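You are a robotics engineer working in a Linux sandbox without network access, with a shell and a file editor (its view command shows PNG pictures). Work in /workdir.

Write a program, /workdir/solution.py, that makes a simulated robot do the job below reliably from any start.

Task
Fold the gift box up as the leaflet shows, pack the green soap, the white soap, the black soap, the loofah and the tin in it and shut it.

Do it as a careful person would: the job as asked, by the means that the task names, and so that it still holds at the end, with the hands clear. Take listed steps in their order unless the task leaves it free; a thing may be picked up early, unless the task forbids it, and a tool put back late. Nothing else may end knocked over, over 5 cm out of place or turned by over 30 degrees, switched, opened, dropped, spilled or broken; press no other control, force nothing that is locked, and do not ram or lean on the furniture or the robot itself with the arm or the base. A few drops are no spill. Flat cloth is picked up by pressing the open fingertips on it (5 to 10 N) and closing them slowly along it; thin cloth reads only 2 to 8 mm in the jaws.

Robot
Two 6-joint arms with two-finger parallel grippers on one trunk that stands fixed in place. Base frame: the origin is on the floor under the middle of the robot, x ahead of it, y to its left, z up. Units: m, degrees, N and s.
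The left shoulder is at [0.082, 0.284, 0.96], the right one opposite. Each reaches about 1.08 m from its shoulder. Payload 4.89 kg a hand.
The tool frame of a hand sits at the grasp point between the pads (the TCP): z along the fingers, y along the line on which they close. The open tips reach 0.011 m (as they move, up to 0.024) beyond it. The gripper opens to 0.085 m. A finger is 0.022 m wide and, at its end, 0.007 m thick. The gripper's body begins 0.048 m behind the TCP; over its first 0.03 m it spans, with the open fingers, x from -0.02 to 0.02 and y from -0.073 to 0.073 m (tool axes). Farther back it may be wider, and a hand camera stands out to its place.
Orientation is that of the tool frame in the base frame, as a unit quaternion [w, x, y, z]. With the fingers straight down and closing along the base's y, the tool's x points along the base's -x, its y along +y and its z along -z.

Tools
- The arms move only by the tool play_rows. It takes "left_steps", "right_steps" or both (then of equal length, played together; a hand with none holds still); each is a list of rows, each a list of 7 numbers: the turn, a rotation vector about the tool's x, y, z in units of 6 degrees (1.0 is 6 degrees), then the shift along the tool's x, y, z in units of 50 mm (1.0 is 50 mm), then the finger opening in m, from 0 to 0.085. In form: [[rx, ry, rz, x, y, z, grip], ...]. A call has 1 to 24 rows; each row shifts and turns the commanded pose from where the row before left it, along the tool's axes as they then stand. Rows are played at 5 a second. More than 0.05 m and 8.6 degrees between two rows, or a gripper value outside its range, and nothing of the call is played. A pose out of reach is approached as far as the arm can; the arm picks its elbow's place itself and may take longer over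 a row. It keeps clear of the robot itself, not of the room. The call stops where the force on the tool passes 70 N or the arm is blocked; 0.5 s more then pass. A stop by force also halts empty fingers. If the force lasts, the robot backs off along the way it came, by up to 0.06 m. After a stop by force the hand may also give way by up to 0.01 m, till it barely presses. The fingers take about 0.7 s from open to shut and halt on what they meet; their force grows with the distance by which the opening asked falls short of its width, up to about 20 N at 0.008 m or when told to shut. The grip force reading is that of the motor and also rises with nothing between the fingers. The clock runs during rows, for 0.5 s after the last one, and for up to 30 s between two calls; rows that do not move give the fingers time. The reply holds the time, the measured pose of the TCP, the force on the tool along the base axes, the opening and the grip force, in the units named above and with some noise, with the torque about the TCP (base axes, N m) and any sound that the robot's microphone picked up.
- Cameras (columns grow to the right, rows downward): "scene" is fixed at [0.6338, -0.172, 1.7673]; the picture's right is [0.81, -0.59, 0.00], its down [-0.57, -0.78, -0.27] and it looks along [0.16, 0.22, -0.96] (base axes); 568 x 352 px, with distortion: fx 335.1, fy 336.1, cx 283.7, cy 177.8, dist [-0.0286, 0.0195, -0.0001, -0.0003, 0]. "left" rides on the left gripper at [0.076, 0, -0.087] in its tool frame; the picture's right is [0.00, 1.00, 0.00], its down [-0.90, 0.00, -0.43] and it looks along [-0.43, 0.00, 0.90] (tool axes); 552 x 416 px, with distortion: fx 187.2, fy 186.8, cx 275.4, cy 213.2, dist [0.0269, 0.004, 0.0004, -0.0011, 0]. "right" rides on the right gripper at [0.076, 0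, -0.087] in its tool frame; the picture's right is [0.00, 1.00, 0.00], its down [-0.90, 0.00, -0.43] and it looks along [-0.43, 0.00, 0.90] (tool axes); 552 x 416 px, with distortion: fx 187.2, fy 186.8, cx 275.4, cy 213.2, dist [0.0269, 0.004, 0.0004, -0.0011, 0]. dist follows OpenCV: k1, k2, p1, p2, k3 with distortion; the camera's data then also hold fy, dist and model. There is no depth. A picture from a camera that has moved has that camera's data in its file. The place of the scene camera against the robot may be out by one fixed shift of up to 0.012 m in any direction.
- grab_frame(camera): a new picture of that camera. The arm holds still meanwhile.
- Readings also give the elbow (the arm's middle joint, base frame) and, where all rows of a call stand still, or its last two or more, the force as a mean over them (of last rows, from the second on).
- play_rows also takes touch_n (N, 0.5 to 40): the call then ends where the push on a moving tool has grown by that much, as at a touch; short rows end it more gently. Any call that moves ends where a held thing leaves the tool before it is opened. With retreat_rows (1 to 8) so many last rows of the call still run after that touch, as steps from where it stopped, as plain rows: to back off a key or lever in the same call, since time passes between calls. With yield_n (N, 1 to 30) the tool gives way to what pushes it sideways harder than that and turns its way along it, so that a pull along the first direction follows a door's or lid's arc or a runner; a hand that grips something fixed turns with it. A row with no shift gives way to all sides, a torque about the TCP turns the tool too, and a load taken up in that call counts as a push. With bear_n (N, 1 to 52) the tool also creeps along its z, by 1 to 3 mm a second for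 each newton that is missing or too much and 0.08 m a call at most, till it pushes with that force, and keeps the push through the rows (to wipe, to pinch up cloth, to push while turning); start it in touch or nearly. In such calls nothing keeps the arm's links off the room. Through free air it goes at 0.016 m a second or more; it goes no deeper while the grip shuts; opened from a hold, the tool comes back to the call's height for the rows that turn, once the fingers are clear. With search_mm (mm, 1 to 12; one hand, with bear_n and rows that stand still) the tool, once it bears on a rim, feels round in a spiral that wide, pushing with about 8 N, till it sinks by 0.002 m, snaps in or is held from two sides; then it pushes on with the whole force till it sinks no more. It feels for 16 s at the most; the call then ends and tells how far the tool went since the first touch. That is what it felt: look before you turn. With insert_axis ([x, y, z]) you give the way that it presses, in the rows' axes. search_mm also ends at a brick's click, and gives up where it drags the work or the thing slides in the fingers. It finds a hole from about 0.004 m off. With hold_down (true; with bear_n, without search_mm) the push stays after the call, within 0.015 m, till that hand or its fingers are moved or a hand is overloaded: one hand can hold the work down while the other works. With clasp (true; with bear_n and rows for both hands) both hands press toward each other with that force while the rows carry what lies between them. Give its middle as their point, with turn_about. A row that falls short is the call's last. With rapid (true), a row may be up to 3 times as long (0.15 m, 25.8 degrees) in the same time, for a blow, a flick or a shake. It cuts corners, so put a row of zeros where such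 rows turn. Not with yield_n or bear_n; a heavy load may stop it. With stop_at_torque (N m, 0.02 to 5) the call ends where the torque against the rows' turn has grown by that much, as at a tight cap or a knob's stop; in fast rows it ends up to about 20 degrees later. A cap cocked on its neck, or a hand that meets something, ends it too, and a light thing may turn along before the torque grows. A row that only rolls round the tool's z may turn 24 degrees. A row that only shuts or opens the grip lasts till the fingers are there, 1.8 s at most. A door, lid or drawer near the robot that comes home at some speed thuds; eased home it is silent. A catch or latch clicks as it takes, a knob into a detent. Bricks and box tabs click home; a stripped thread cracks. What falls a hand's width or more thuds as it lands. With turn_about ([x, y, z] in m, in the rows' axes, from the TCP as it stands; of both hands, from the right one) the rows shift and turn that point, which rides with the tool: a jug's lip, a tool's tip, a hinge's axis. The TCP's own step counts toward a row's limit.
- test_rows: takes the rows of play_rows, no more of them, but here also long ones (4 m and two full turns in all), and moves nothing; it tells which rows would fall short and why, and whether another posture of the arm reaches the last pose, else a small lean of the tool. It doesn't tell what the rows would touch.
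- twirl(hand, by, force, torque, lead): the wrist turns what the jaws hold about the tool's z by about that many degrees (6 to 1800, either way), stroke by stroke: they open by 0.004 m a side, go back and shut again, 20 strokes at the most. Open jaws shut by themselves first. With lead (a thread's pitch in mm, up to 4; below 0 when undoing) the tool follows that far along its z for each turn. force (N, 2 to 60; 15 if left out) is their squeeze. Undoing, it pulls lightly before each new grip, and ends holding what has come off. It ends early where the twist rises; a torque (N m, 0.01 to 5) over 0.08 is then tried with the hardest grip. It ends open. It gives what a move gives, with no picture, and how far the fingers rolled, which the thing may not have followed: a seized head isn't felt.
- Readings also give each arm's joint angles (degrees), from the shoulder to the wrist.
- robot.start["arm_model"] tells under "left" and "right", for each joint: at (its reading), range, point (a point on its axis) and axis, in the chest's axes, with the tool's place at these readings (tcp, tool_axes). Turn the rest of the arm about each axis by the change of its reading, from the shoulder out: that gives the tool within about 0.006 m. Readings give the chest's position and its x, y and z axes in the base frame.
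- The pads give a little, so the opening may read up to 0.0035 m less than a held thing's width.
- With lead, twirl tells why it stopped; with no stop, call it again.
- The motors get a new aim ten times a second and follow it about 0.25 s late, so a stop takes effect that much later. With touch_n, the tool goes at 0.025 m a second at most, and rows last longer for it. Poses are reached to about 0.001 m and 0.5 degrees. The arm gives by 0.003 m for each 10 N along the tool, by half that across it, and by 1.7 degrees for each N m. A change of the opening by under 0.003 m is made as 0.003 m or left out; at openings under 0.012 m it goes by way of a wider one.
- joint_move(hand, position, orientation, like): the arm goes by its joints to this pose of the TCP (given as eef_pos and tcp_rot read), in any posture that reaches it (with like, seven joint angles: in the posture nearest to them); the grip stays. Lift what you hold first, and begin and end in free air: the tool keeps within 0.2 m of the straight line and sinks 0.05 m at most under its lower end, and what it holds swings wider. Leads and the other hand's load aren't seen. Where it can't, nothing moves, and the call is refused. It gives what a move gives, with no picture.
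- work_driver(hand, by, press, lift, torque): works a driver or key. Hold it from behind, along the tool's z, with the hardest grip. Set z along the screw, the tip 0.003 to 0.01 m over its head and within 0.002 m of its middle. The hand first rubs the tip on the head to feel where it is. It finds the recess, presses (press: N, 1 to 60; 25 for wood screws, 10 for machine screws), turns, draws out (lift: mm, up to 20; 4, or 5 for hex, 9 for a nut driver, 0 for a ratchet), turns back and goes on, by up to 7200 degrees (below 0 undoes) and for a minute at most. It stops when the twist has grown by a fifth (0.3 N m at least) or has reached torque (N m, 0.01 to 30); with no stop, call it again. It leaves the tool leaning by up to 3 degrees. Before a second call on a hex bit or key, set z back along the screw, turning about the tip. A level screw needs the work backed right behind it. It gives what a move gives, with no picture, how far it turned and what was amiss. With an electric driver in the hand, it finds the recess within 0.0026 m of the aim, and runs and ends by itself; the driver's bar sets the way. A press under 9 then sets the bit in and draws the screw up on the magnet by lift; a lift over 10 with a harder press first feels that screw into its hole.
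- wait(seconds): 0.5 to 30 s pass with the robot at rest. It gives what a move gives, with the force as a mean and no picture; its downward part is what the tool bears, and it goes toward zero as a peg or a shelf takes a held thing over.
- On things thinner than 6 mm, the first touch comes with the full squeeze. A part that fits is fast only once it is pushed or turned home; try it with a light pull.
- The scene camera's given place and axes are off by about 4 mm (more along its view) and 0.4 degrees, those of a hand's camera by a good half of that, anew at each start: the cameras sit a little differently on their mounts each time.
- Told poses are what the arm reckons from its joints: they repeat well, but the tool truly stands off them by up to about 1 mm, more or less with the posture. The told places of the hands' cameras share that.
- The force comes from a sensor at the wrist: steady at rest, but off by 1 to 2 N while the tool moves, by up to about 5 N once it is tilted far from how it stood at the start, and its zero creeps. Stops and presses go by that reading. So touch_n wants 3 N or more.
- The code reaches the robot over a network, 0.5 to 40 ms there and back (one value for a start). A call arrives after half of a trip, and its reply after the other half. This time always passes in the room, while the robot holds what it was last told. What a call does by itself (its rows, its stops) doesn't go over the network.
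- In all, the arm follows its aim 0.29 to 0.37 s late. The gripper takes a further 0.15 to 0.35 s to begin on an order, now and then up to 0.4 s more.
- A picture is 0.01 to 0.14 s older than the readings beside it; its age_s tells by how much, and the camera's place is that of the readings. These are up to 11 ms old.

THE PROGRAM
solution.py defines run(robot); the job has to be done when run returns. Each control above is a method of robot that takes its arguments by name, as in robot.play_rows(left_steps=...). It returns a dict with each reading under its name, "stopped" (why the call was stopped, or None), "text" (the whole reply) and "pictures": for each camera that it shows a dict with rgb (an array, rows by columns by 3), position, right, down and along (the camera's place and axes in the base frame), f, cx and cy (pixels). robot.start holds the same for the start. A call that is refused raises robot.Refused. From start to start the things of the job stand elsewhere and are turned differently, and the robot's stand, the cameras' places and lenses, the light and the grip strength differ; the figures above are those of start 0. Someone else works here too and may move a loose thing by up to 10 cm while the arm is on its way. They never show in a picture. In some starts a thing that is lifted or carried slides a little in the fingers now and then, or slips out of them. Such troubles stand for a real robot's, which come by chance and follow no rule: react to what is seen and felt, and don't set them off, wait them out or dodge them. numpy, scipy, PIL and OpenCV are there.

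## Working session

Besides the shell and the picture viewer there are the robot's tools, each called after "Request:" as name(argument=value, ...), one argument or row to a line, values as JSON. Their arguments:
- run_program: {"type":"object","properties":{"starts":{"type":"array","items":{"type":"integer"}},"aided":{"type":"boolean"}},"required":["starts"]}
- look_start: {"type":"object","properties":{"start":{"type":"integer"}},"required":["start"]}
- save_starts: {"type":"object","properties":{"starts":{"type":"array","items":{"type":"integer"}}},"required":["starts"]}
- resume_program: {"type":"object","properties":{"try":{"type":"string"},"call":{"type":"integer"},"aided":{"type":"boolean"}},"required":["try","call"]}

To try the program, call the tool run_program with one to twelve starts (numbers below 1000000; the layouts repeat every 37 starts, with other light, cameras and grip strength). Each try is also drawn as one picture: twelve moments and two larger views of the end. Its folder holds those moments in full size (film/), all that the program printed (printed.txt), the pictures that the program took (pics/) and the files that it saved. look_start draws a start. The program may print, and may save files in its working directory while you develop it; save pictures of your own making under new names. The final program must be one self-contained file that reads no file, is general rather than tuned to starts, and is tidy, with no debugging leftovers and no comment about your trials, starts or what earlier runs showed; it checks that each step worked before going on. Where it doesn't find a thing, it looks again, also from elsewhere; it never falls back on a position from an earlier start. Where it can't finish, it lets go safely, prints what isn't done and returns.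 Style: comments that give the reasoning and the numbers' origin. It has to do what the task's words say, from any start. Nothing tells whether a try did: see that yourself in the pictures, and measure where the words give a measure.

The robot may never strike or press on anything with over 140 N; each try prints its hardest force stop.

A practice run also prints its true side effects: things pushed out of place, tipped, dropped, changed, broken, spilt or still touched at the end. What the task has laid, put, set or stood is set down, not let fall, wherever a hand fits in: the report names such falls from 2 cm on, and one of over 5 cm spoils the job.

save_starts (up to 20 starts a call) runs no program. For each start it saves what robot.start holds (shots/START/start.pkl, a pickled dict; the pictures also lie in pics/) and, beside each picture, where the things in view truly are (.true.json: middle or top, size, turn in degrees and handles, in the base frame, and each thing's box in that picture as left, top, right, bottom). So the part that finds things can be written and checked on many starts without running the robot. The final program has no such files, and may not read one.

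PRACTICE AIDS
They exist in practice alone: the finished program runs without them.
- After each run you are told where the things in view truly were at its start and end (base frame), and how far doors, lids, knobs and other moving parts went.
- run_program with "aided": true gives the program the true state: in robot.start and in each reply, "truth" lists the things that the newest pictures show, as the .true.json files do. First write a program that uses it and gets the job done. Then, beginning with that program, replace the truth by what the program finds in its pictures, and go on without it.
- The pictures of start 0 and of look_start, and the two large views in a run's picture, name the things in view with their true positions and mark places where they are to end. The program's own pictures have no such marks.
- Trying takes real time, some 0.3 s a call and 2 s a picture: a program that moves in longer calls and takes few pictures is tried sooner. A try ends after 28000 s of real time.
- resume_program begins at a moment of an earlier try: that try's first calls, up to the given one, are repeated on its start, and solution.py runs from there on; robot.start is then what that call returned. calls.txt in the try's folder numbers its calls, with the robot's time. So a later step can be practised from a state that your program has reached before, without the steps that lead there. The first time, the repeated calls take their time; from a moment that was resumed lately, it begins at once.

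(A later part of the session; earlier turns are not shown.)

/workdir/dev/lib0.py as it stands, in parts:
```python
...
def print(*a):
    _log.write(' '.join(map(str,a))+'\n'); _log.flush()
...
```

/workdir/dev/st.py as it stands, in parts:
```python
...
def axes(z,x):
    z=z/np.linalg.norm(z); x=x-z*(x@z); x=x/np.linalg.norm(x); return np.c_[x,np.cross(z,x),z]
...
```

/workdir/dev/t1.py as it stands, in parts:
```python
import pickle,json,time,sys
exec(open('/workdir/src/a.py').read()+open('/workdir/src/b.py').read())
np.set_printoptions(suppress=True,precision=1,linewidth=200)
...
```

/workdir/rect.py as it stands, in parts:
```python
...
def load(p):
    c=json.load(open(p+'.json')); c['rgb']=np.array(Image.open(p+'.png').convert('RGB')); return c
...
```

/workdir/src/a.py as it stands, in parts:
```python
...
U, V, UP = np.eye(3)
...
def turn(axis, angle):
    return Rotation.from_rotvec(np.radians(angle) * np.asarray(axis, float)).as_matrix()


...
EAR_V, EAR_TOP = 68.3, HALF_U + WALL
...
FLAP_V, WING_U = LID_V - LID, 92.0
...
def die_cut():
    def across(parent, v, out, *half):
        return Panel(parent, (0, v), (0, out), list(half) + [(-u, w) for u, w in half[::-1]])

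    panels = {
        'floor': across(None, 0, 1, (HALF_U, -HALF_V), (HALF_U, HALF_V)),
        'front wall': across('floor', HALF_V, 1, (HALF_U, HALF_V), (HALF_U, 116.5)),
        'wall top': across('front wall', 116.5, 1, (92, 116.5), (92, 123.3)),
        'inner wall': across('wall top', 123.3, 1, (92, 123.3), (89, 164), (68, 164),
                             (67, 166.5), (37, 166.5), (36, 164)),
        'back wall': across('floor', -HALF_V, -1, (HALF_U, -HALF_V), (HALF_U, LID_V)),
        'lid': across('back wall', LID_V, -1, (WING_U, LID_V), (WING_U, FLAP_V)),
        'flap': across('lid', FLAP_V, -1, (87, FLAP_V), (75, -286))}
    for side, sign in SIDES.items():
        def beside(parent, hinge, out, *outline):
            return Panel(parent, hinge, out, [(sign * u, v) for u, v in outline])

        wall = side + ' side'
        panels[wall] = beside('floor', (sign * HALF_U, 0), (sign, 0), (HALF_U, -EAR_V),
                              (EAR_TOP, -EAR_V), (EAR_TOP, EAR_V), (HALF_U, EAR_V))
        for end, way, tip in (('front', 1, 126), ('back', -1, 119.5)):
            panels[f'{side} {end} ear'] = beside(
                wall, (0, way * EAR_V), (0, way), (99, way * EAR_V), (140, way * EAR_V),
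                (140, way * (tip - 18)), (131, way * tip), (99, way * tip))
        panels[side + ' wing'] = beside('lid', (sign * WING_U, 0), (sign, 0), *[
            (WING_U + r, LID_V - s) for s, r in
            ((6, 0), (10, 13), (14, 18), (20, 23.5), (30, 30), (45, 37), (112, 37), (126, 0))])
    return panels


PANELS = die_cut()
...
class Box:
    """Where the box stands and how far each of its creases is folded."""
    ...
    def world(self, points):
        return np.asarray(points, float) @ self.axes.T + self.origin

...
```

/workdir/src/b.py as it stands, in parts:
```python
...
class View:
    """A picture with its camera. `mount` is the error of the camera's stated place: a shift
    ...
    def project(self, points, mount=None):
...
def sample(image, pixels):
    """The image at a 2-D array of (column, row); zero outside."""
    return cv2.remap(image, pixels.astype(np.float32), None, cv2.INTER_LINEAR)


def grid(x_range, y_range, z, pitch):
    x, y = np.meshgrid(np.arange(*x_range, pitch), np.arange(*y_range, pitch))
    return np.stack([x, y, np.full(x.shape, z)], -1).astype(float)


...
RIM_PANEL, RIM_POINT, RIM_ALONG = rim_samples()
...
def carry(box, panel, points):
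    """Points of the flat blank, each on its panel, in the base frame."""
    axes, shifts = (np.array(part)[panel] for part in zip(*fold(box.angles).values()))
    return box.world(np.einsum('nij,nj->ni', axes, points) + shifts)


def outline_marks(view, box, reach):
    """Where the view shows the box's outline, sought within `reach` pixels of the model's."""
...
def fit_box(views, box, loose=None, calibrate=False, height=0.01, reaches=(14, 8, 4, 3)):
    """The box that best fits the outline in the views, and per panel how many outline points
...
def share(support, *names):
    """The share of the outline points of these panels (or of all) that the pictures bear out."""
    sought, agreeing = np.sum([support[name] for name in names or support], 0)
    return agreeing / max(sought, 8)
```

Request:
run_program(
  starts=[1,2,4,8],
  aided=true,
)

```text
start 1: the program ran to its end; ended at 23 s after 18 calls; force stops 0; side effects: none; picture: runs/042_start1/film.png
truly, at the start (base frame, m): gift box middle [0.804, -0.039, 0.741], turned -173.0 degrees; green soap middle [0.758, 0.295, 0.758], turned -105.0 degrees; gift box inside top [0.805, -0.041, 0.743], turned -173.0 degrees; white soap middle [0.841, 0.267, 0.758], turned -116.0 degrees; black soap middle [0.924, 0.239, 0.758], turned -104.0 degrees; loofah middle [0.915, 0.329, 0.758], turned -109.0 degrees; tin middle [0.82, 0.362, 0.758], turned -109.0 degrees; gift box right side middle [0.686, -0.053, 0.741], turned to 0.0 degrees (shut 90.0, open 0.0); gift box right back ear middle [0.697, -0.146, 0.741], turned to 0.0 degrees (shut 90.0, open 0.0); gift box right front ear middle [0.675, 0.043, 0.741], turned to -0.0 degrees (shut 90.0, open 0.0); gift box right lid wing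 middle [0.717, -0.237, 0.741], turned to 0.0 degrees (shut 90.0, open 0.0); gift box back wall middle [0.815, -0.133, 0.741], turned to -0.0 degrees (shut 90.0, open 0.0); gift box front wall middle [0.793, 0.054, 0.741], turned to -0.0 degrees (shut 90.0, open 0.0); gift box wall top middle [0.791, 0.08, 0.741], turned to -0.0 degrees (shut 90.0, open 0.0); gift box lid middle [0.825, -0.221, 0.741], turned to 0.0 degrees (shut 90.0, open 0.0); gift box inner wall middle [0.788, 0.105, 0.741], turned to 0.0 degrees (shut 90.0, open 0.0)
truly, at the end (base frame, m): gift box middle [0.804, -0.039, 0.742], turned -173.0 degrees; green soap middle [0.758, 0.295, 0.758], turned -105.0 degrees; gift box inside top [0.805, -0.041, 0.743], turned -173.0 degrees; white soap middle [0.841, 0.267, 0.758], turned -116.0 degrees; black soap middle [0.924, 0.239, 0.758], turned -104.0 degrees; loofah middle [0.915, 0.329, 0.758], turned -109.0 degrees; gift box back wall middle [0.815, -0.133, 0.742], turned to -0.0 degrees (shut 90.0, open 0.0); gift box lid middle [0.825, -0.221, 0.742], turned to 0.0 degrees (shut 90.0, open 0.0); gift box right back ear middle [0.697, -0.146, 0.742], turned to 0.0 degrees (shut 90.0, open 0.0); gift box left back ear middle [0.933, -0.119, 0.742], turned to 0.0 degrees (shut 90.0, open 0.0); gift box right lid wing middle [0.717, -0.237, 0.742], turned to 0.0 degrees (shut 90.0, open 0.0); gift box left lid wing middle [0.934, -0.212, 0.742], turned to 0.0 degrees (shut 90.0, open 0.0); gift box right side middle [0.686, -0.053, 0.742], turned to -0.0 degrees (shut 90.0, open 0.0); gift box left side middle [0.923, -0.026, 0.742], turned to 0.0 degrees (shut 90.0, open 0.0); gift box lid flap middle [0.835, -0.305, 0.742], turned to -0.0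 degrees (shut 90.0, open 0.0); gift box front wall middle [0.793, 0.054, 0.741], turned to 0.0 degrees (shut 90.0, open 0.0)
truly, parts that move: gift box right side turns from 90 (shut) to 0 (open) degrees: 0 at the start, 0 to 0 on the way, -0 at the end; gift box right back ear turns from 90 (shut) to 0 (open) degrees: 0 at the start, 0 to 0 on the way, 0 at the end; gift box right front ear turns from 90 (shut) to 0 (open) degrees: -0 at the start, -0 to -0 on the way, -0 at the end; gift box right lid wing turns from 90 (shut) to 0 (open) degrees: 0 at the start, 0 to 0 on the way, 0 at the end; gift box back wall turns from 90 (shut) to 0 (open) degrees: -0 at the start, -0 to -0 on the way, -0 at the end; gift box front wall turns from 90 (shut) to 0 (open) degrees: -0 at the start, -0 to -0 on the way, 0 at the end; gift box wall top turns from 90 (shut) to 0 (open) degrees: -0 at the start, -0 to -0 on the way, -0 at the end; gift box lid turns from 90 (shut) to 0 (open) degrees: 0 at the start, 0 to 0 on the way, 0 at the end

start 2: the program ran to its end; ended at 23 s after 18 calls; force stops 0; side effects: none; picture: runs/042_start2/film.png
truly, at the start (base frame, m): gift box middle [0.8, -0.06, 0.741], turned 155.0 degrees; green soap middle [0.721, 0.265, 0.758], turned -87.0 degrees; gift box inside top [0.8, -0.061, 0.743], turned 155.0 degrees; white soap middle [0.809, 0.262, 0.758], turned -98.0 degrees; black soap middle [0.897, 0.26, 0.758], turned -86.0 degrees; loofah middle [0.861, 0.344, 0.758], turned -91.0 degrees; tin middle [0.761, 0.347, 0.758], turned -91.0 degrees; gift box right lid wing middle [0.623, -0.183, 0.741], turned to 0.0 degrees (shut 90.0, open 0.0); gift box right back ear middle [0.653, -0.095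, 0.741], turned to 0.0 degrees (shut 90.0, open 0.0); gift box right side middle [0.692, -0.01, 0.741], turned to 0.0 degrees (shut 90.0, open 0.0); gift box lid middle [0.723, -0.226, 0.741], turned to 0.0 degrees (shut 90.0, open 0.0); gift box back wall middle [0.761, -0.145, 0.741], turned to -0.0 degrees (shut 90.0, open 0.0); gift box lid flap middle [0.687, -0.303, 0.741], turned to 0.0 degrees (shut 90.0, open 0.0); gift box right front ear middle [0.733, 0.078, 0.741], turned to -0.0 degrees (shut 90.0, open 0.0); goods board middle [0.81, 0.3, 0.744], turned -91.0 degrees
truly, at the end (base frame, m): gift box middle [0.8, -0.06, 0.742], turned 155.0 degrees; green soap middle [0.721, 0.265, 0.758], turned -87.0 degrees; gift box inside top [0.8, -0.061, 0.743], turned 155.0 degrees; white soap middle [0.809, 0.262, 0.758], turned -98.0 degrees; black soap middle [0.897, 0.26, 0.758], turned -86.0 degrees; loofah middle [0.861, 0.344, 0.758], turned -91.0 degrees; gift box back wall middle [0.761, -0.145, 0.742], turned to -0.0 degrees (shut 90.0, open 0.0); gift box lid middle [0.723, -0.226, 0.742], turned to 0.0 degrees (shut 90.0, open 0.0); gift box left back ear middle [0.869, -0.195, 0.742], turned to 0.0 degrees (shut 90.0, open 0.0); gift box right back ear middle [0.653, -0.095, 0.742], turned to 0.0 degrees (shut 90.0, open 0.0); gift box left lid wing middle [0.821, -0.275, 0.742], turned to 0.0 degrees (shut 90.0, open 0.0); gift box right lid wing middle [0.623, -0.183, 0.742], turned to 0.0 degrees (shut 90.0, open 0.0); gift box lid flap middle [0.687, -0.303, 0.742], turned to -0.0 degrees (shut 90.0, open 0.0); gift box left side middle [0.908, -0.11, 0.742], turned to -0.0 degrees (shut 90.0, open 0.0); gift box right side middle [0.692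, -0.01, 0.742], turned to -0.0 degrees (shut 90.0, open 0.0); gift box inner wall middle [0.862, 0.072, 0.741], turned to 0.0 degrees (shut 90.0, open 0.0)
truly, parts that move: gift box right lid wing turns from 90 (shut) to 0 (open) degrees: 0 at the start, 0 to 0 on the way, 0 at the end; gift box right back ear turns from 90 (shut) to 0 (open) degrees: 0 at the start, 0 to 0 on the way, 0 at the end; gift box right side turns from 90 (shut) to 0 (open) degrees: 0 at the start, 0 to 0 on the way, -0 at the end; gift box lid turns from 90 (shut) to 0 (open) degrees: 0 at the start, 0 to 0 on the way, 0 at the end; gift box back wall turns from 90 (shut) to 0 (open) degrees: -0 at the start, -0 to -0 on the way, -0 at the end; gift box lid flap turns from 90 (shut) to 0 (open) degrees: 0 at the start, 0 to 0 on the way, -0 at the end; gift box right front ear turns from 90 (shut) to 0 (open) degrees: -0 at the start, -0 to -0 on the way, -0 at the end; gift box left lid wing turns from 90 (shut) to 0 (open) degrees: 0 at the start, 0 to 0 on the way, 0 at the end

start 4: the program ran to its end; ended at 23 s after 18 calls; force stops 0; side effects: none; picture: runs/042_start4/film.png
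truly, at the start (base frame, m): gift box middle [0.791, -0.031, 0.741], turned 152.0 degrees; green soap middle [0.741, 0.231, 0.758], turned -73.0 degrees; gift box inside top [0.79, -0.033, 0.743], turned 152.0 degrees; white soap middle [0.827, 0.251, 0.758], turned -84.0 degrees; black soap middle [0.913, 0.272, 0.758], turned -72.0 degrees; loofah middle [0.857, 0.344, 0.758], turned -77.0 degrees; tin middle [0.759, 0.321, 0.758], turned -77.0 degrees; gift box right back ear middle [0.642, -0.059, 0.741], turned to 0.0 degrees (shut 90.0, open 0.0); gift box right lid wing middle [0.608, -0.145, 0.741], turned to 0.0 degrees (shut 90.0, open 0.0); gift box right side middle [0.685, 0.024, 0.741], turned to 0.0 degrees (shut 90.0, open 0.0); gift box back wall middle [0.747, -0.115, 0.741], turned to -0.0 degrees (shut 90.0, open 0.0); gift box lid middle [0.706, -0.193, 0.741], turned to -0.0 degrees (shut 90.0, open 0.0); gift box lid flap middle [0.667, -0.268, 0.741], turned to 0.0 degrees (shut 90.0, open 0.0); gift box right front ear middle [0.73, 0.11, 0.741], turned to -0.0 degrees (shut 90.0, open 0.0); gift box front wall middle [0.835, 0.053, 0.741], turned to -0.0 degrees (shut 90.0, open 0.0); gift box left lid wing middle [0.801, -0.246, 0.741], turned to 0.0 degrees (shut 90.0, open 0.0)
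truly, at the end (base frame, m): gift box middle [0.791, -0.031, 0.742], turned 152.0 degrees; green soap middle [0.741, 0.231, 0.758], turned -73.0 degrees; gift box inside top [0.79, -0.033, 0.743], turned 152.0 degrees; white soap middle [0.827, 0.251, 0.758], turned -84.0 degrees; black soap middle [0.913, 0.272, 0.758], turned -72.0 degrees; loofah middle [0.857, 0.344, 0.758], turned -77.0 degrees; tin middle [0.759, 0.321, 0.758], turned -77.0 degrees; gift box back wall middle [0.747, -0.115, 0.741], turned to -0.0 degrees (shut 90.0, open 0.0); gift box lid middle [0.706, -0.193, 0.742], turned to 0.0 degrees (shut 90.0, open 0.0); gift box left back ear middle [0.853, -0.169, 0.742], turned to 0.0 degrees (shut 90.0, open 0.0); gift box right back ear middle [0.642, -0.059, 0.742], turned to 0.0 degrees (shut 90.0, open 0.0); gift box left lid wing middle [0.801, -0.246, 0.742], turned to 0.0 degrees (shut 90.0, open 0.0); gift box left side middle [0.897, -0.086, 0.742], turned to -0.0 degrees (shut 90.0, open 0.0); gift box right lid wing middle [0.608, -0.145, 0.742], turned to 0.0 degrees (shut 90.0, open 0.0); gift box right side middle [0.685, 0.024, 0.742], turned to -0.0 degrees (shut 90.0, open 0.0); gift box lid flap middle [0.667, -0.268, 0.742], turned to -0.0 degrees (shut 90.0, open 0.0)
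truly, parts that move: gift box right back ear turns from 90 (shut) to 0 (open) degrees: 0 at the start, 0 to 0 on the way, 0 at the end; gift box right lid wing turns from 90 (shut) to 0 (open) degrees: 0 at the start, 0 to 0 on the way, 0 at the end; gift box right side turns from 90 (shut) to 0 (open) degrees: 0 at the start, 0 to 0 on the way, -0 at the end; gift box back wall turns from 90 (shut) to 0 (open) degrees: -0 at the start, -0 to -0 on the way, -0 at the end; gift box lid turns from 90 (shut) to 0 (open) degrees: -0 at the start, -0 to -0 on the way, 0 at the end; gift box lid flap turns from 90 (shut) to 0 (open) degrees: 0 at the start, 0 to 0 on the way, -0 at the end; gift box right front ear turns from 90 (shut) to 0 (open) degrees: -0 at the start, -0 to -0 on the way, -0 at the end; gift box front wall turns from 90 (shut) to 0 (open) degrees: -0 at the start, -0 to -0 on the way, -0 at the end

start 8: the program ran to its end; ended at 22 s after 18 calls; force stops 0; side effects: none; picture: runs/042_start8/film.png
truly, at the start (base frame, m): gift box middle [0.811, -0.054, 0.741], turned 173.0 degrees; green soap middle [0.738, 0.26, 0.758], turned -88.0 degrees; gift box inside top [0.81, -0.055, 0.743], turned 173.0 degrees; white soap middle [0.826, 0.257, 0.758], turned -99.0 degrees; black soap middle [0.914, 0.254, 0.758], turned -87.0 degrees; loofah middle [0.879, 0.338, 0.758], turned -92.0 degrees; tin middle [0.779, 0.342, 0.758], turned -92.0 degrees; gift box right back ear middle [0.681, -0.132, 0.741], turned to 0.0 degrees (shut 90.0, open 0.0); gift box right side middle [0.692, -0.039, 0.741], turned to 0.0 degrees (shut 90.0, open 0.0); gift box right lid wing middle [0.68, -0.225, 0.741], turned to 0.0 degrees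 (shut 90.0, open 0.0); gift box right front ear middle [0.704, 0.057, 0.741], turned to -0.0 degrees (shut 90.0, open 0.0); gift box back wall middle [0.799, -0.147, 0.741], turned to -0.0 degrees (shut 90.0, open 0.0); gift box lid middle [0.788, -0.236, 0.741], turned to 0.0 degrees (shut 90.0, open 0.0); gift box front wall middle [0.822, 0.04, 0.741], turned to -0.0 degrees (shut 90.0, open 0.0); gift box wall top middle [0.825, 0.066, 0.741], turned to -0.0 degrees (shut 90.0, open 0.0); gift box lid flap middle [0.778, -0.319, 0.741], turned to 0.0 degrees (shut 90.0, open 0.0)
truly, at the end (base frame, m): gift box middle [0.811, -0.054, 0.742], turned 173.0 degrees; green soap middle [0.738, 0.26, 0.758], turned -88.0 degrees; gift box inside top [0.81, -0.055, 0.743], turned 173.0 degrees; white soap middle [0.826, 0.257, 0.758], turned -99.0 degrees; black soap middle [0.914, 0.254, 0.758], turned -87.0 degrees; loofah middle [0.879, 0.338, 0.758], turned -92.0 degrees; tin middle [0.779, 0.342, 0.758], turned -92.0 degrees; gift box back wall middle [0.799, -0.147, 0.742], turned to -0.0 degrees (shut 90.0, open 0.0); gift box lid middle [0.788, -0.236, 0.742], turned to 0.0 degrees (shut 90.0, open 0.0); gift box left back ear middle [0.917, -0.161, 0.742], turned to 0.0 degrees (shut 90.0, open 0.0); gift box left lid wing middle [0.896, -0.252, 0.742], turned to 0.0 degrees (shut 90.0, open 0.0); gift box right back ear middle [0.681, -0.132, 0.742], turned to 0.0 degrees (shut 90.0, open 0.0); gift box right lid wing middle [0.68, -0.225, 0.742], turned to 0.0 degrees (shut 90.0, open 0.0); gift box left side middle [0.929, -0.068, 0.742], turned to -0.0 degrees (shut 90.0, open 0.0); gift box lid flap middle [0.778, -0.319, 0.742], turned to -0.0 degrees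 (shut 90.0, open 0.0); gift box right side middle [0.692, -0.039, 0.742], turned to -0.0 degrees (shut 90.0, open 0.0)
truly, parts that move: gift box right back ear turns from 90 (shut) to 0 (open) degrees: 0 at the start, 0 to 0 on the way, 0 at the end; gift box right side turns from 90 (shut) to 0 (open) degrees: 0 at the start, 0 to 0 on the way, -0 at the end; gift box right lid wing turns from 90 (shut) to 0 (open) degrees: 0 at the start, 0 to 0 on the way, 0 at the end; gift box right front ear turns from 90 (shut) to 0 (open) degrees: -0 at the start, -0 to -0 on the way, -0 at the end; gift box back wall turns from 90 (shut) to 0 (open) degrees: -0 at the start, -0 to -0 on the way, -0 at the end; gift box lid turns from 90 (shut) to 0 (open) degrees: 0 at the start, 0 to 0 on the way, 0 at the end; gift box front wall turns from 90 (shut) to 0 (open) degrees: -0 at the start, -0 to -0 on the way, -0 at the end; gift box wall top turns from 90 (shut) to 0 (open) degrees: -0 at the start, -0 to -0 on the way, -0 at the end
```

```bash
cd /workdir; ./L 4; ./M s=0.78 -8
```

```text
== 042_start1
touch [ 814.  -126.8  742.6] [0.4 0.2 0.8]
[ 814.  -126.8  742.7] [0.  0.  0.6]
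[ 0.1 -0.2 -0.3]
== 042_start2
touch [ 754.8 -159.   743. ] [-0.2 -0.1  1.2]
[ 754.8 -159.   743. ] [ 0.  -0.2  0.9]
[ 0.2  0.2 -0.4]
== 042_start4
touch [ 754.8 -113.   742.1] [-0.3 -0.2  1.3]
[ 754.8 -113.   742.2] [-0.1 -0.3  0.4]
[-0.1 -0.4 -0.5]
== 042_start8
touch [ 809.3 -163.   742. ] [-0.5  0.   1. ]
[ 809.3 -163.   742.1] [-0.3 -0.1  0.7]
[-0.3 -0.1 -0.2]
['003_right.png', '004_left.png', '007_right.png', '008_left.png', '011_right.png', '012_left.png', '014_right.png', '015_left.png']
```

View /workdir/pics/a.png

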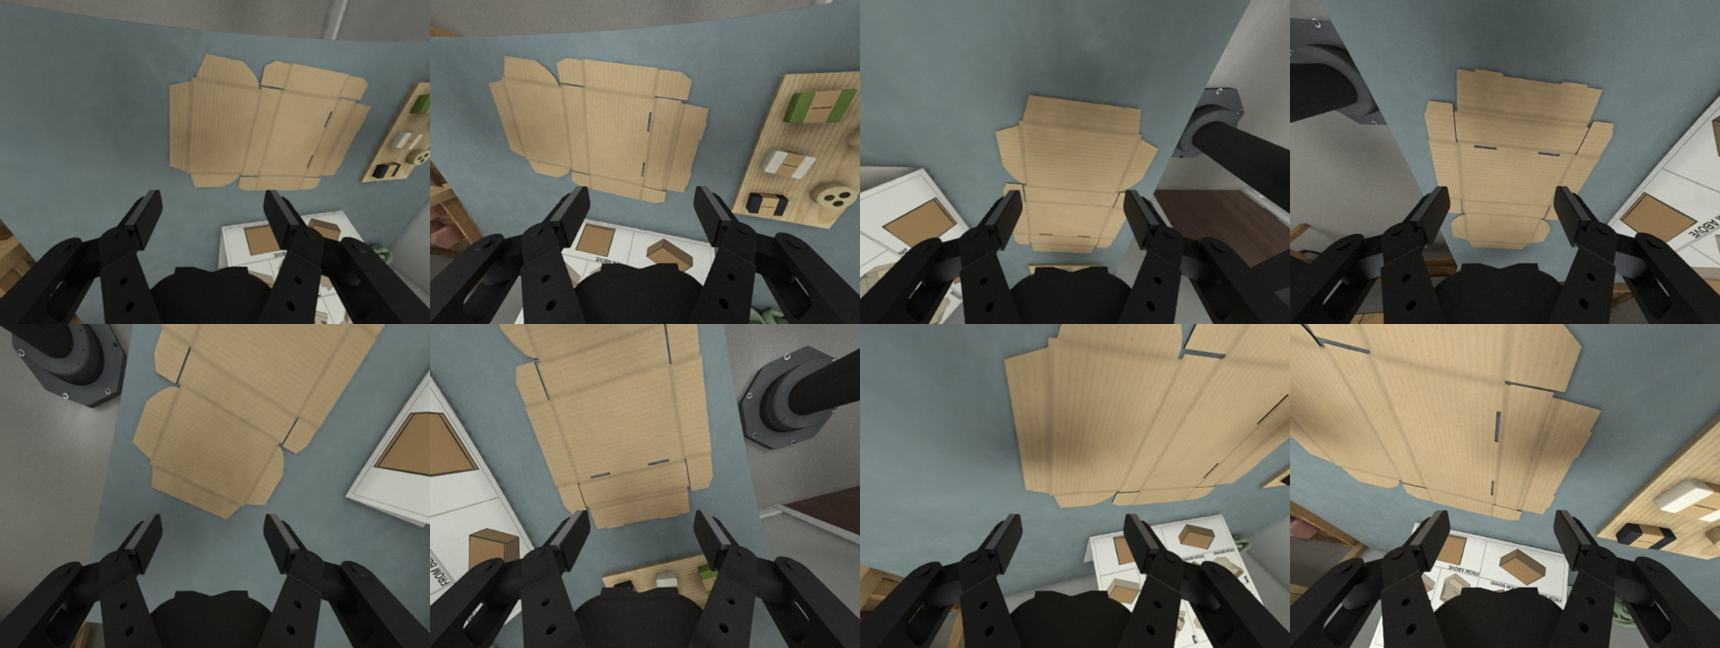

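```bash
cd /workdir; cat > dev/u.py <<'E'
import pickle,json,time,sys,glob
exec(''.join(open('/workdir/src/%s.py'%n).read() for n in 'ab'))
np.set_printoptions(suppress=True,precision=1,linewidth=200)
from PIL import Image
PIV={'right side':(-96.6,0),'left side':(96.6,0),'front wall':(0,71.6),'back wall':(0,-71.6),'gift box':(0,0)}
def truth(pics):
    T={}
    for c,p,t in pics:
        for x in t or []: T[x['name'].replace('gift box ','')]=x
    return T
def truebox(T):
    piv=dict(PIV)
    if 'back wall' in T and abs(T['back wall']['now'])<2: piv.update({'lid':(0,-116.6),'lid flap':(0,-249.6)})
    if 'front wall' in T and abs(T['front wall']['now'])<2: piv.update({'wall top':(0,116.5),'inner wall':(0,123.3)})
    ns=[n for n in piv if n in T]; A=np.array([piv[n] for n in ns],float); B=1000*np.array([T[n].get('pivot',T[n]['centre'])[:2] for n in ns])
    a0=A-A.mean(0);b0=B-B.mean(0); a=np.degrees(np.arctan2((a0[:,0]*b0[:,1]-a0[:,1]*b0[:,0]).sum(),(a0*b0).sum()))
    C=B.mean(0)-turn(UP,a)[:2,:2]@A.mean(0)
    ang={n.replace('right','near').replace('left','far').replace('lid wing','wing').replace('lid flap','flap'):t['now'] for n,t in T.items() if 'now' in t}
    return Box([*C,740],a,ang)
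E
cat > dev/t2.py <<'E'
from u import *
res={}; acc=[]
for f in sorted(glob.glob('/workdir/runs/042*/d00*.pkl')):
    d=pickle.load(open(f,'rb')); M={c:np.zeros(6) for c in('scene','left','right')}
    vs=[View(p,c,M[c]) for c,p,t in d['pics']]; tb=truebox(truth(d['pics']))
    b=Box(*d['box']); t0=time.time()
    b,_=fit_box(vs[1:3],b,reaches=(24,14,8))
    b,sup=fit_box(vs[1:],b,calibrate=True,height=float(sys.argv[1]))
    print(f[14:24],b.origin-tb.origin,'%.2f'%(b.yaw-tb.yaw),'%.2f'%share(sup),M['left'],M['right'],'%.1f'%(time.time()-t0))
    for v in vs[1:]:
        m=outline_marks(v,b,4); P=carry(b,m.panel,m.point); r=np.sum((m.pixel-v.project(P))*m.normal,1)
        for i in np.where(m.found)[0]:
            k=np.argmin(np.abs(RIM_POINT[:,:2]-m.point[i,:2]).sum(1)+1e3*(RIM_PANEL!=m.panel[i])); n=b.axes@np.cross(RIM_ALONG[k],UP)
            sc=abs((v.project(P[i]+n)-v.project(P[i]))@m.normal[i])
            if sc>.5: res.setdefault((list(PANELS)[m.panel[i]],tuple(np.round(RIM_ALONG[k,:2],2).tolist()),round(float(np.cross(RIM_ALONG[k],RIM_POINT[k])[2]))),[]).append(r[i]/sc)
        g=grid((-155,155),(-300,180),3,1/3)[...,:]; im=sample(v.rgb,v.project(b.world(g))); ok=sample(v.light,v.project(b.world(g)))>.4
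        w=ok*(1/np.linalg.norm(b.world(g)-v.place,axis=-1)**6); acc.append((im*w[...,None],w)) if not acc else acc.__setitem__(0,(acc[0][0]+im*w[...,None],acc[0][1]+w))
print('; '.join('%s %s %d: %.1f(%d)'%(*k,np.median(r),len(r)) for k,r in sorted(res.items()) if len(r)>15))
im=np.ascontiguousarray((acc[0][0]/(acc[0][1][...,None]+1e-30)).astype(np.uint8))
for p in PANELS.values(): cv2.polylines(im,[np.round((np.array(p.outline)+[155,300])*3*16).astype(np.int32)],True,(255,0,0),1,cv2.LINE_AA,4)
Image.fromarray(im.transpose(1,0,2)).save('/workdir/pics/a.png')
E
cd dev; python3 t2.py 0.01
```

```text
042_start1 [-0.3  0.1 -0. ] 0.22 0.85 [-1.3  2.7 -0.  -0.3 -0.2  0.1] [ 1.  -0.  -1.2 -0.2 -0.1  0.1] 0.7
042_start2 [0.  0.2 0. ] -0.37 0.89 [ 1.8  0.4  0.8  0.   0.2 -0.7] [ 0.2  0.7  5.9 -0.   0.5 -0.7] 0.7
042_start4 [-0.2  0.1 -0. ] 0.19 0.80 [ 2.9  1.5 -1.   0.   0.1  0.1] [ 1.8 -0.8 -0.3  0.1  0.1 -0.2] 0.7
042_start8 [ 0.1 -0.1 -0. ] 0.16 0.84 [ 1.9  3.1  2.   0.  -0.2  0.1] [ 3.   0.4  1.3 -0.3  0.1  0.1] 0.7
far back ear (-1.0, 0.0) 120: 1.1(57); far back ear (-0.45, -0.89) 171: -0.7(60); far back ear (0.0, -1.0) 140: -0.3(69); far front ear (-1.0, 0.0) -126: 0.5(84); far front ear (-0.45, 0.89) -174: -1.1(39); far front ear (0.0, 1.0) -140: -0.4(58); far side (0.0, 1.0) -142: -0.0(286); far wing (-0.94, -0.35) 259: 0.2(111); far wing (0.0, -1.0) 129: 0.0(161); far wing (0.42, -0.91) 49: -0.9(38); far wing (0.54, -0.84) 22: -1.4(22); flap (-1.0, 0.0) 286: 0.2(499); flap (-0.31, -0.95) 161: 0.7(95); flap (-0.31, 0.95) 161: 0.3(124); inner wall (-1.0, 0.0) -166: 2.6(161); inner wall (-1.0, 0.0) -164: 2.4(304); inner wall (-0.07, -1.0) -101: 2.2(155); inner wall (-0.07, 1.0) -101: 2.0(76); near back ear (0.0, -1.0) -140: -0.4(91); near back ear (0.45, -0.89) -171: -0.7(52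); near back ear (1.0, 0.0) -120: 1.1(71); near front ear (0.0, 1.0) 140: -0.2(126); near front ear (0.45, 0.89) 174: -0.8(75); near front ear (1.0, 0.0) 126: 1.0(97); near side (0.0, 1.0) 142: -0.0(471); near wing (-0.54, -0.84) -22: -1.6(28); near wing (-0.42, -0.91) -49: -1.1(43); near wing (0.0, -1.0) -129: 0.0(193); near wing (0.94, -0.35) -259: 0.4(100)
```

View /workdir/pics/a.png

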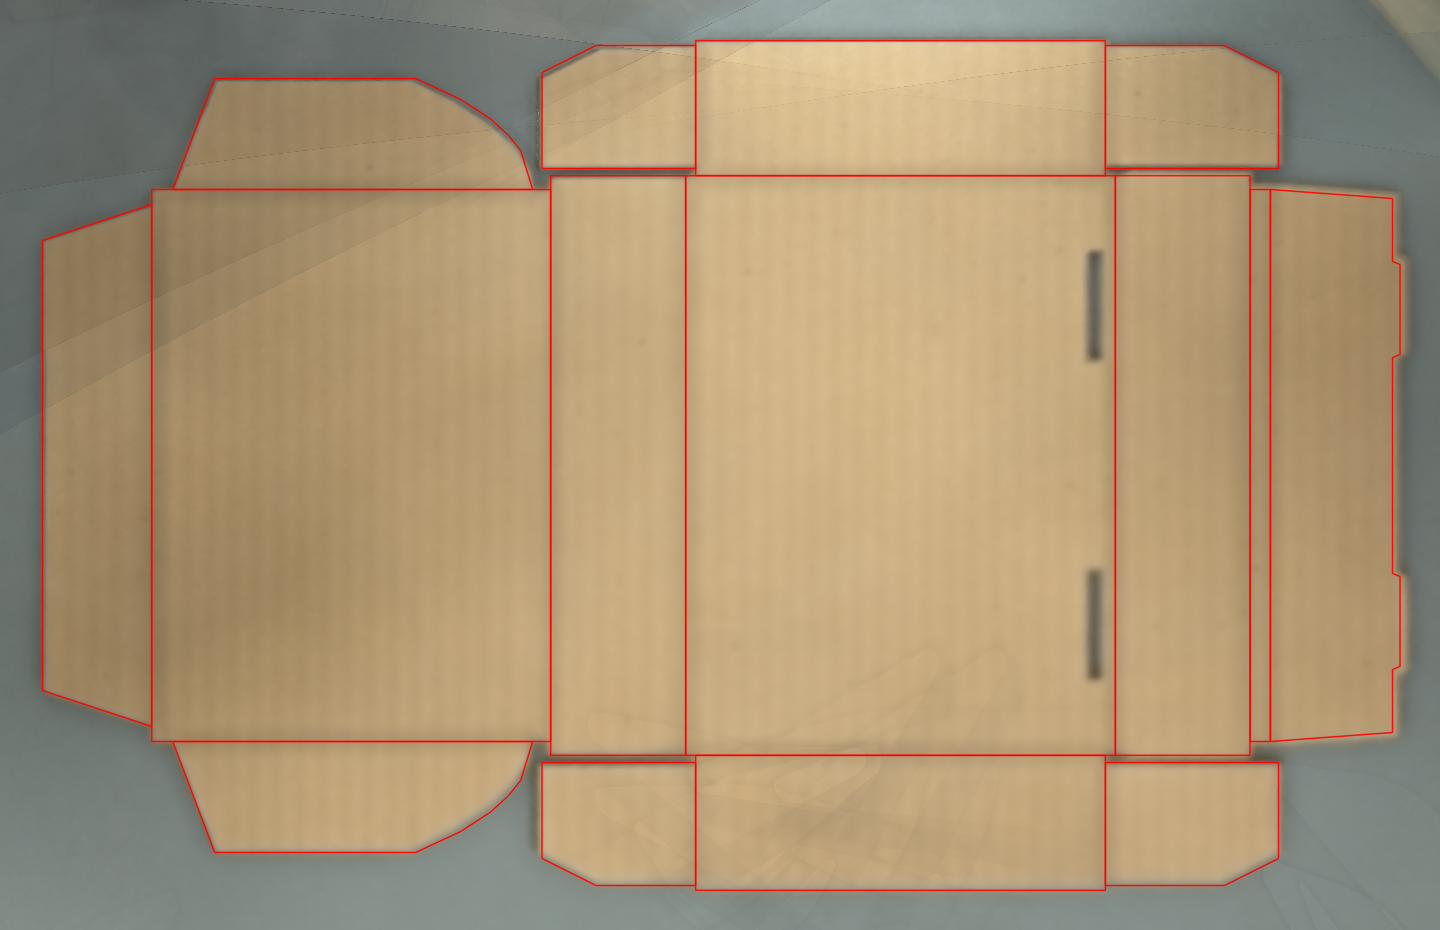

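```bash
cd /workdir; python3 - <<'E'
s=open('src/a.py').read()
s=s.replace("(92, 116.5), (92, 123.3))","(94, 116.5), (94, 123.3))").replace("(92, 123.3), (89, 164), (68, 164),\n                             (67, 166.5), (37, 166.5), (36, 164))","(94, 123.3), (91, 166.3), (69, 166.3),\n                             (68, 169), (36, 169), (35, 166.3))")
s=s.replace("(87, FLAP_V), (75, -286)","(87.5, FLAP_V), (75.5, -286.2)").replace("('front', 1, 126), ('back', -1, 119.5)","('front', 1, 126.7), ('back', -1, 120.5)")
s=s.replace("(99, way * EAR_V), (140, way * EAR_V),\n                (140, way * (tip - 18)), (131, way * tip), (99, way * tip))","(98.6, way * EAR_V), (139.7, way * EAR_V),\n                (139.7, way * (tip - 20)), (129.5, way * tip), (98.6, way * tip))")
s=s.replace("(10, 13), (14, 18), (20, 23.5), (30, 30), (45, 37)","(10, 11), (14, 16), (20, 21.7), (30, 28.6), (45, 36.7)")
open('src/a.py','w').write(s)
E
cd dev; python3 t2.py 0.01 | cut -c1-1300;  python3 t2.py 20 | head -4
```

```text
042_start1 [-0.3  0.  -0. ] 0.17 0.99 [-0.3  2.  -0.2 -0.2 -0.1  0.1] [-0.3 -0.8 -1.1 -0.1 -0.3 -0.1] 0.7
042_start2 [-0.2  0.   0. ] -0.25 0.97 [ 1.7  0.5  0.4 -0.   0.1 -0.6] [-0.8 -0.1  5.7  0.1  0.3 -0.6] 0.7
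042_start4 [ 0.2  0.6 -0. ] 0.13 0.93 [ 2.8  1.9 -0.7 -0.   0.1  0. ] [ 1.3 -2.2 -0.6  0.4 -0.  -0.3] 0.7
042_start8 [ 0.1  0.5 -0. ] 0.17 0.97 [ 2.   3.2  2.2  0.  -0.2  0. ] [ 2.3 -1.1  1.5 -0.1 -0.1  0. ] 0.7
far back ear (-1.0, 0.0) 120: 0.2(55); far back ear (-0.45, -0.89) 170: 0.2(60); far back ear (0.0, -1.0) 140: -0.1(69); far front ear (-1.0, 0.0) -127: 0.1(82); far front ear (-0.45, 0.89) -173: -0.0(39); far front ear (0.0, 1.0) -140: 0.0(58); far side (0.0, 1.0) -142: -0.1(285); far wing (-0.94, -0.35) 259: 0.5(111); far wing (0.0, -1.0) 128: 0.1(161); far wing (0.48, -0.88) 36: -0.4(39); far wing (0.57, -0.82) 16: -0.2(24); flap (-1.0, 0.0) 286: 0.1(497); flap (-0.31, -0.95) 161: -0.0(95); flap (-0.31, 0.95) 161: -0.1(124); inner wall (-1.0, 0.0) -169: 0.4(186); inner wall (-1.0, 0.0) -166: 0.1(330); inner wall (-0.07, -1.0) -102: 0.0(153); inner wall (-0.07, 1.0) -102: 0.1(69); near back ear (0.0, -1.0) -140: -0.1(90); near back ear (0.45, -0.89) -170: 0.1(56); near back ear (1.0, 0.0) -120: 0.3(71); near front ear (0.0, 1.0) 140: 0.0(126); near front ear (0.45, 0.89) 173: 0.1(75); near front ear (1.0, 0.0) 127: 0.2(97); near side (0.0, 1.0) 142: -0.1(471); near wing (-0.57, -0.82) -16: -0.3(29); near wing (-0.48, -0.88) -36: -0.3(41); near wing (-0.0, -1.0) -128: 0.2(195); near wing (0.94, -0.35) -259: 0.3(98)
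042_start1 [-0.3  0.  -0.3] 0.17 0.98 [-0.3  1.9  0.1 -0.2 -0.1  0.1] [-0.4 -0.9 -0.9 -0.1 -0.3 -0. ] 0.7
042_start2 [-0.3 -0.   1.5] -0.23 0.98 [ 1.5  1.7 -0.8 -0.1  0.1 -0.6] [-0.8  0.7  4.3  0.1  0.3 -0.6] 0.8
042_start4 [ 0.2  0.5 -1.5] 0.10 0.94 [3.  0.8 0.6 0.  0.1 0. ] [ 1.3 -2.5  0.7  0.3  0.  -0.3] 0.9
042_start8 [ 0.1  0.3 -2.1] 0.16 0.98 [ 1.9  2.   4.   0.  -0.2 -0. ] [ 2.1 -1.4  3.4 -0.2 -0.1  0. ] 0.7
```

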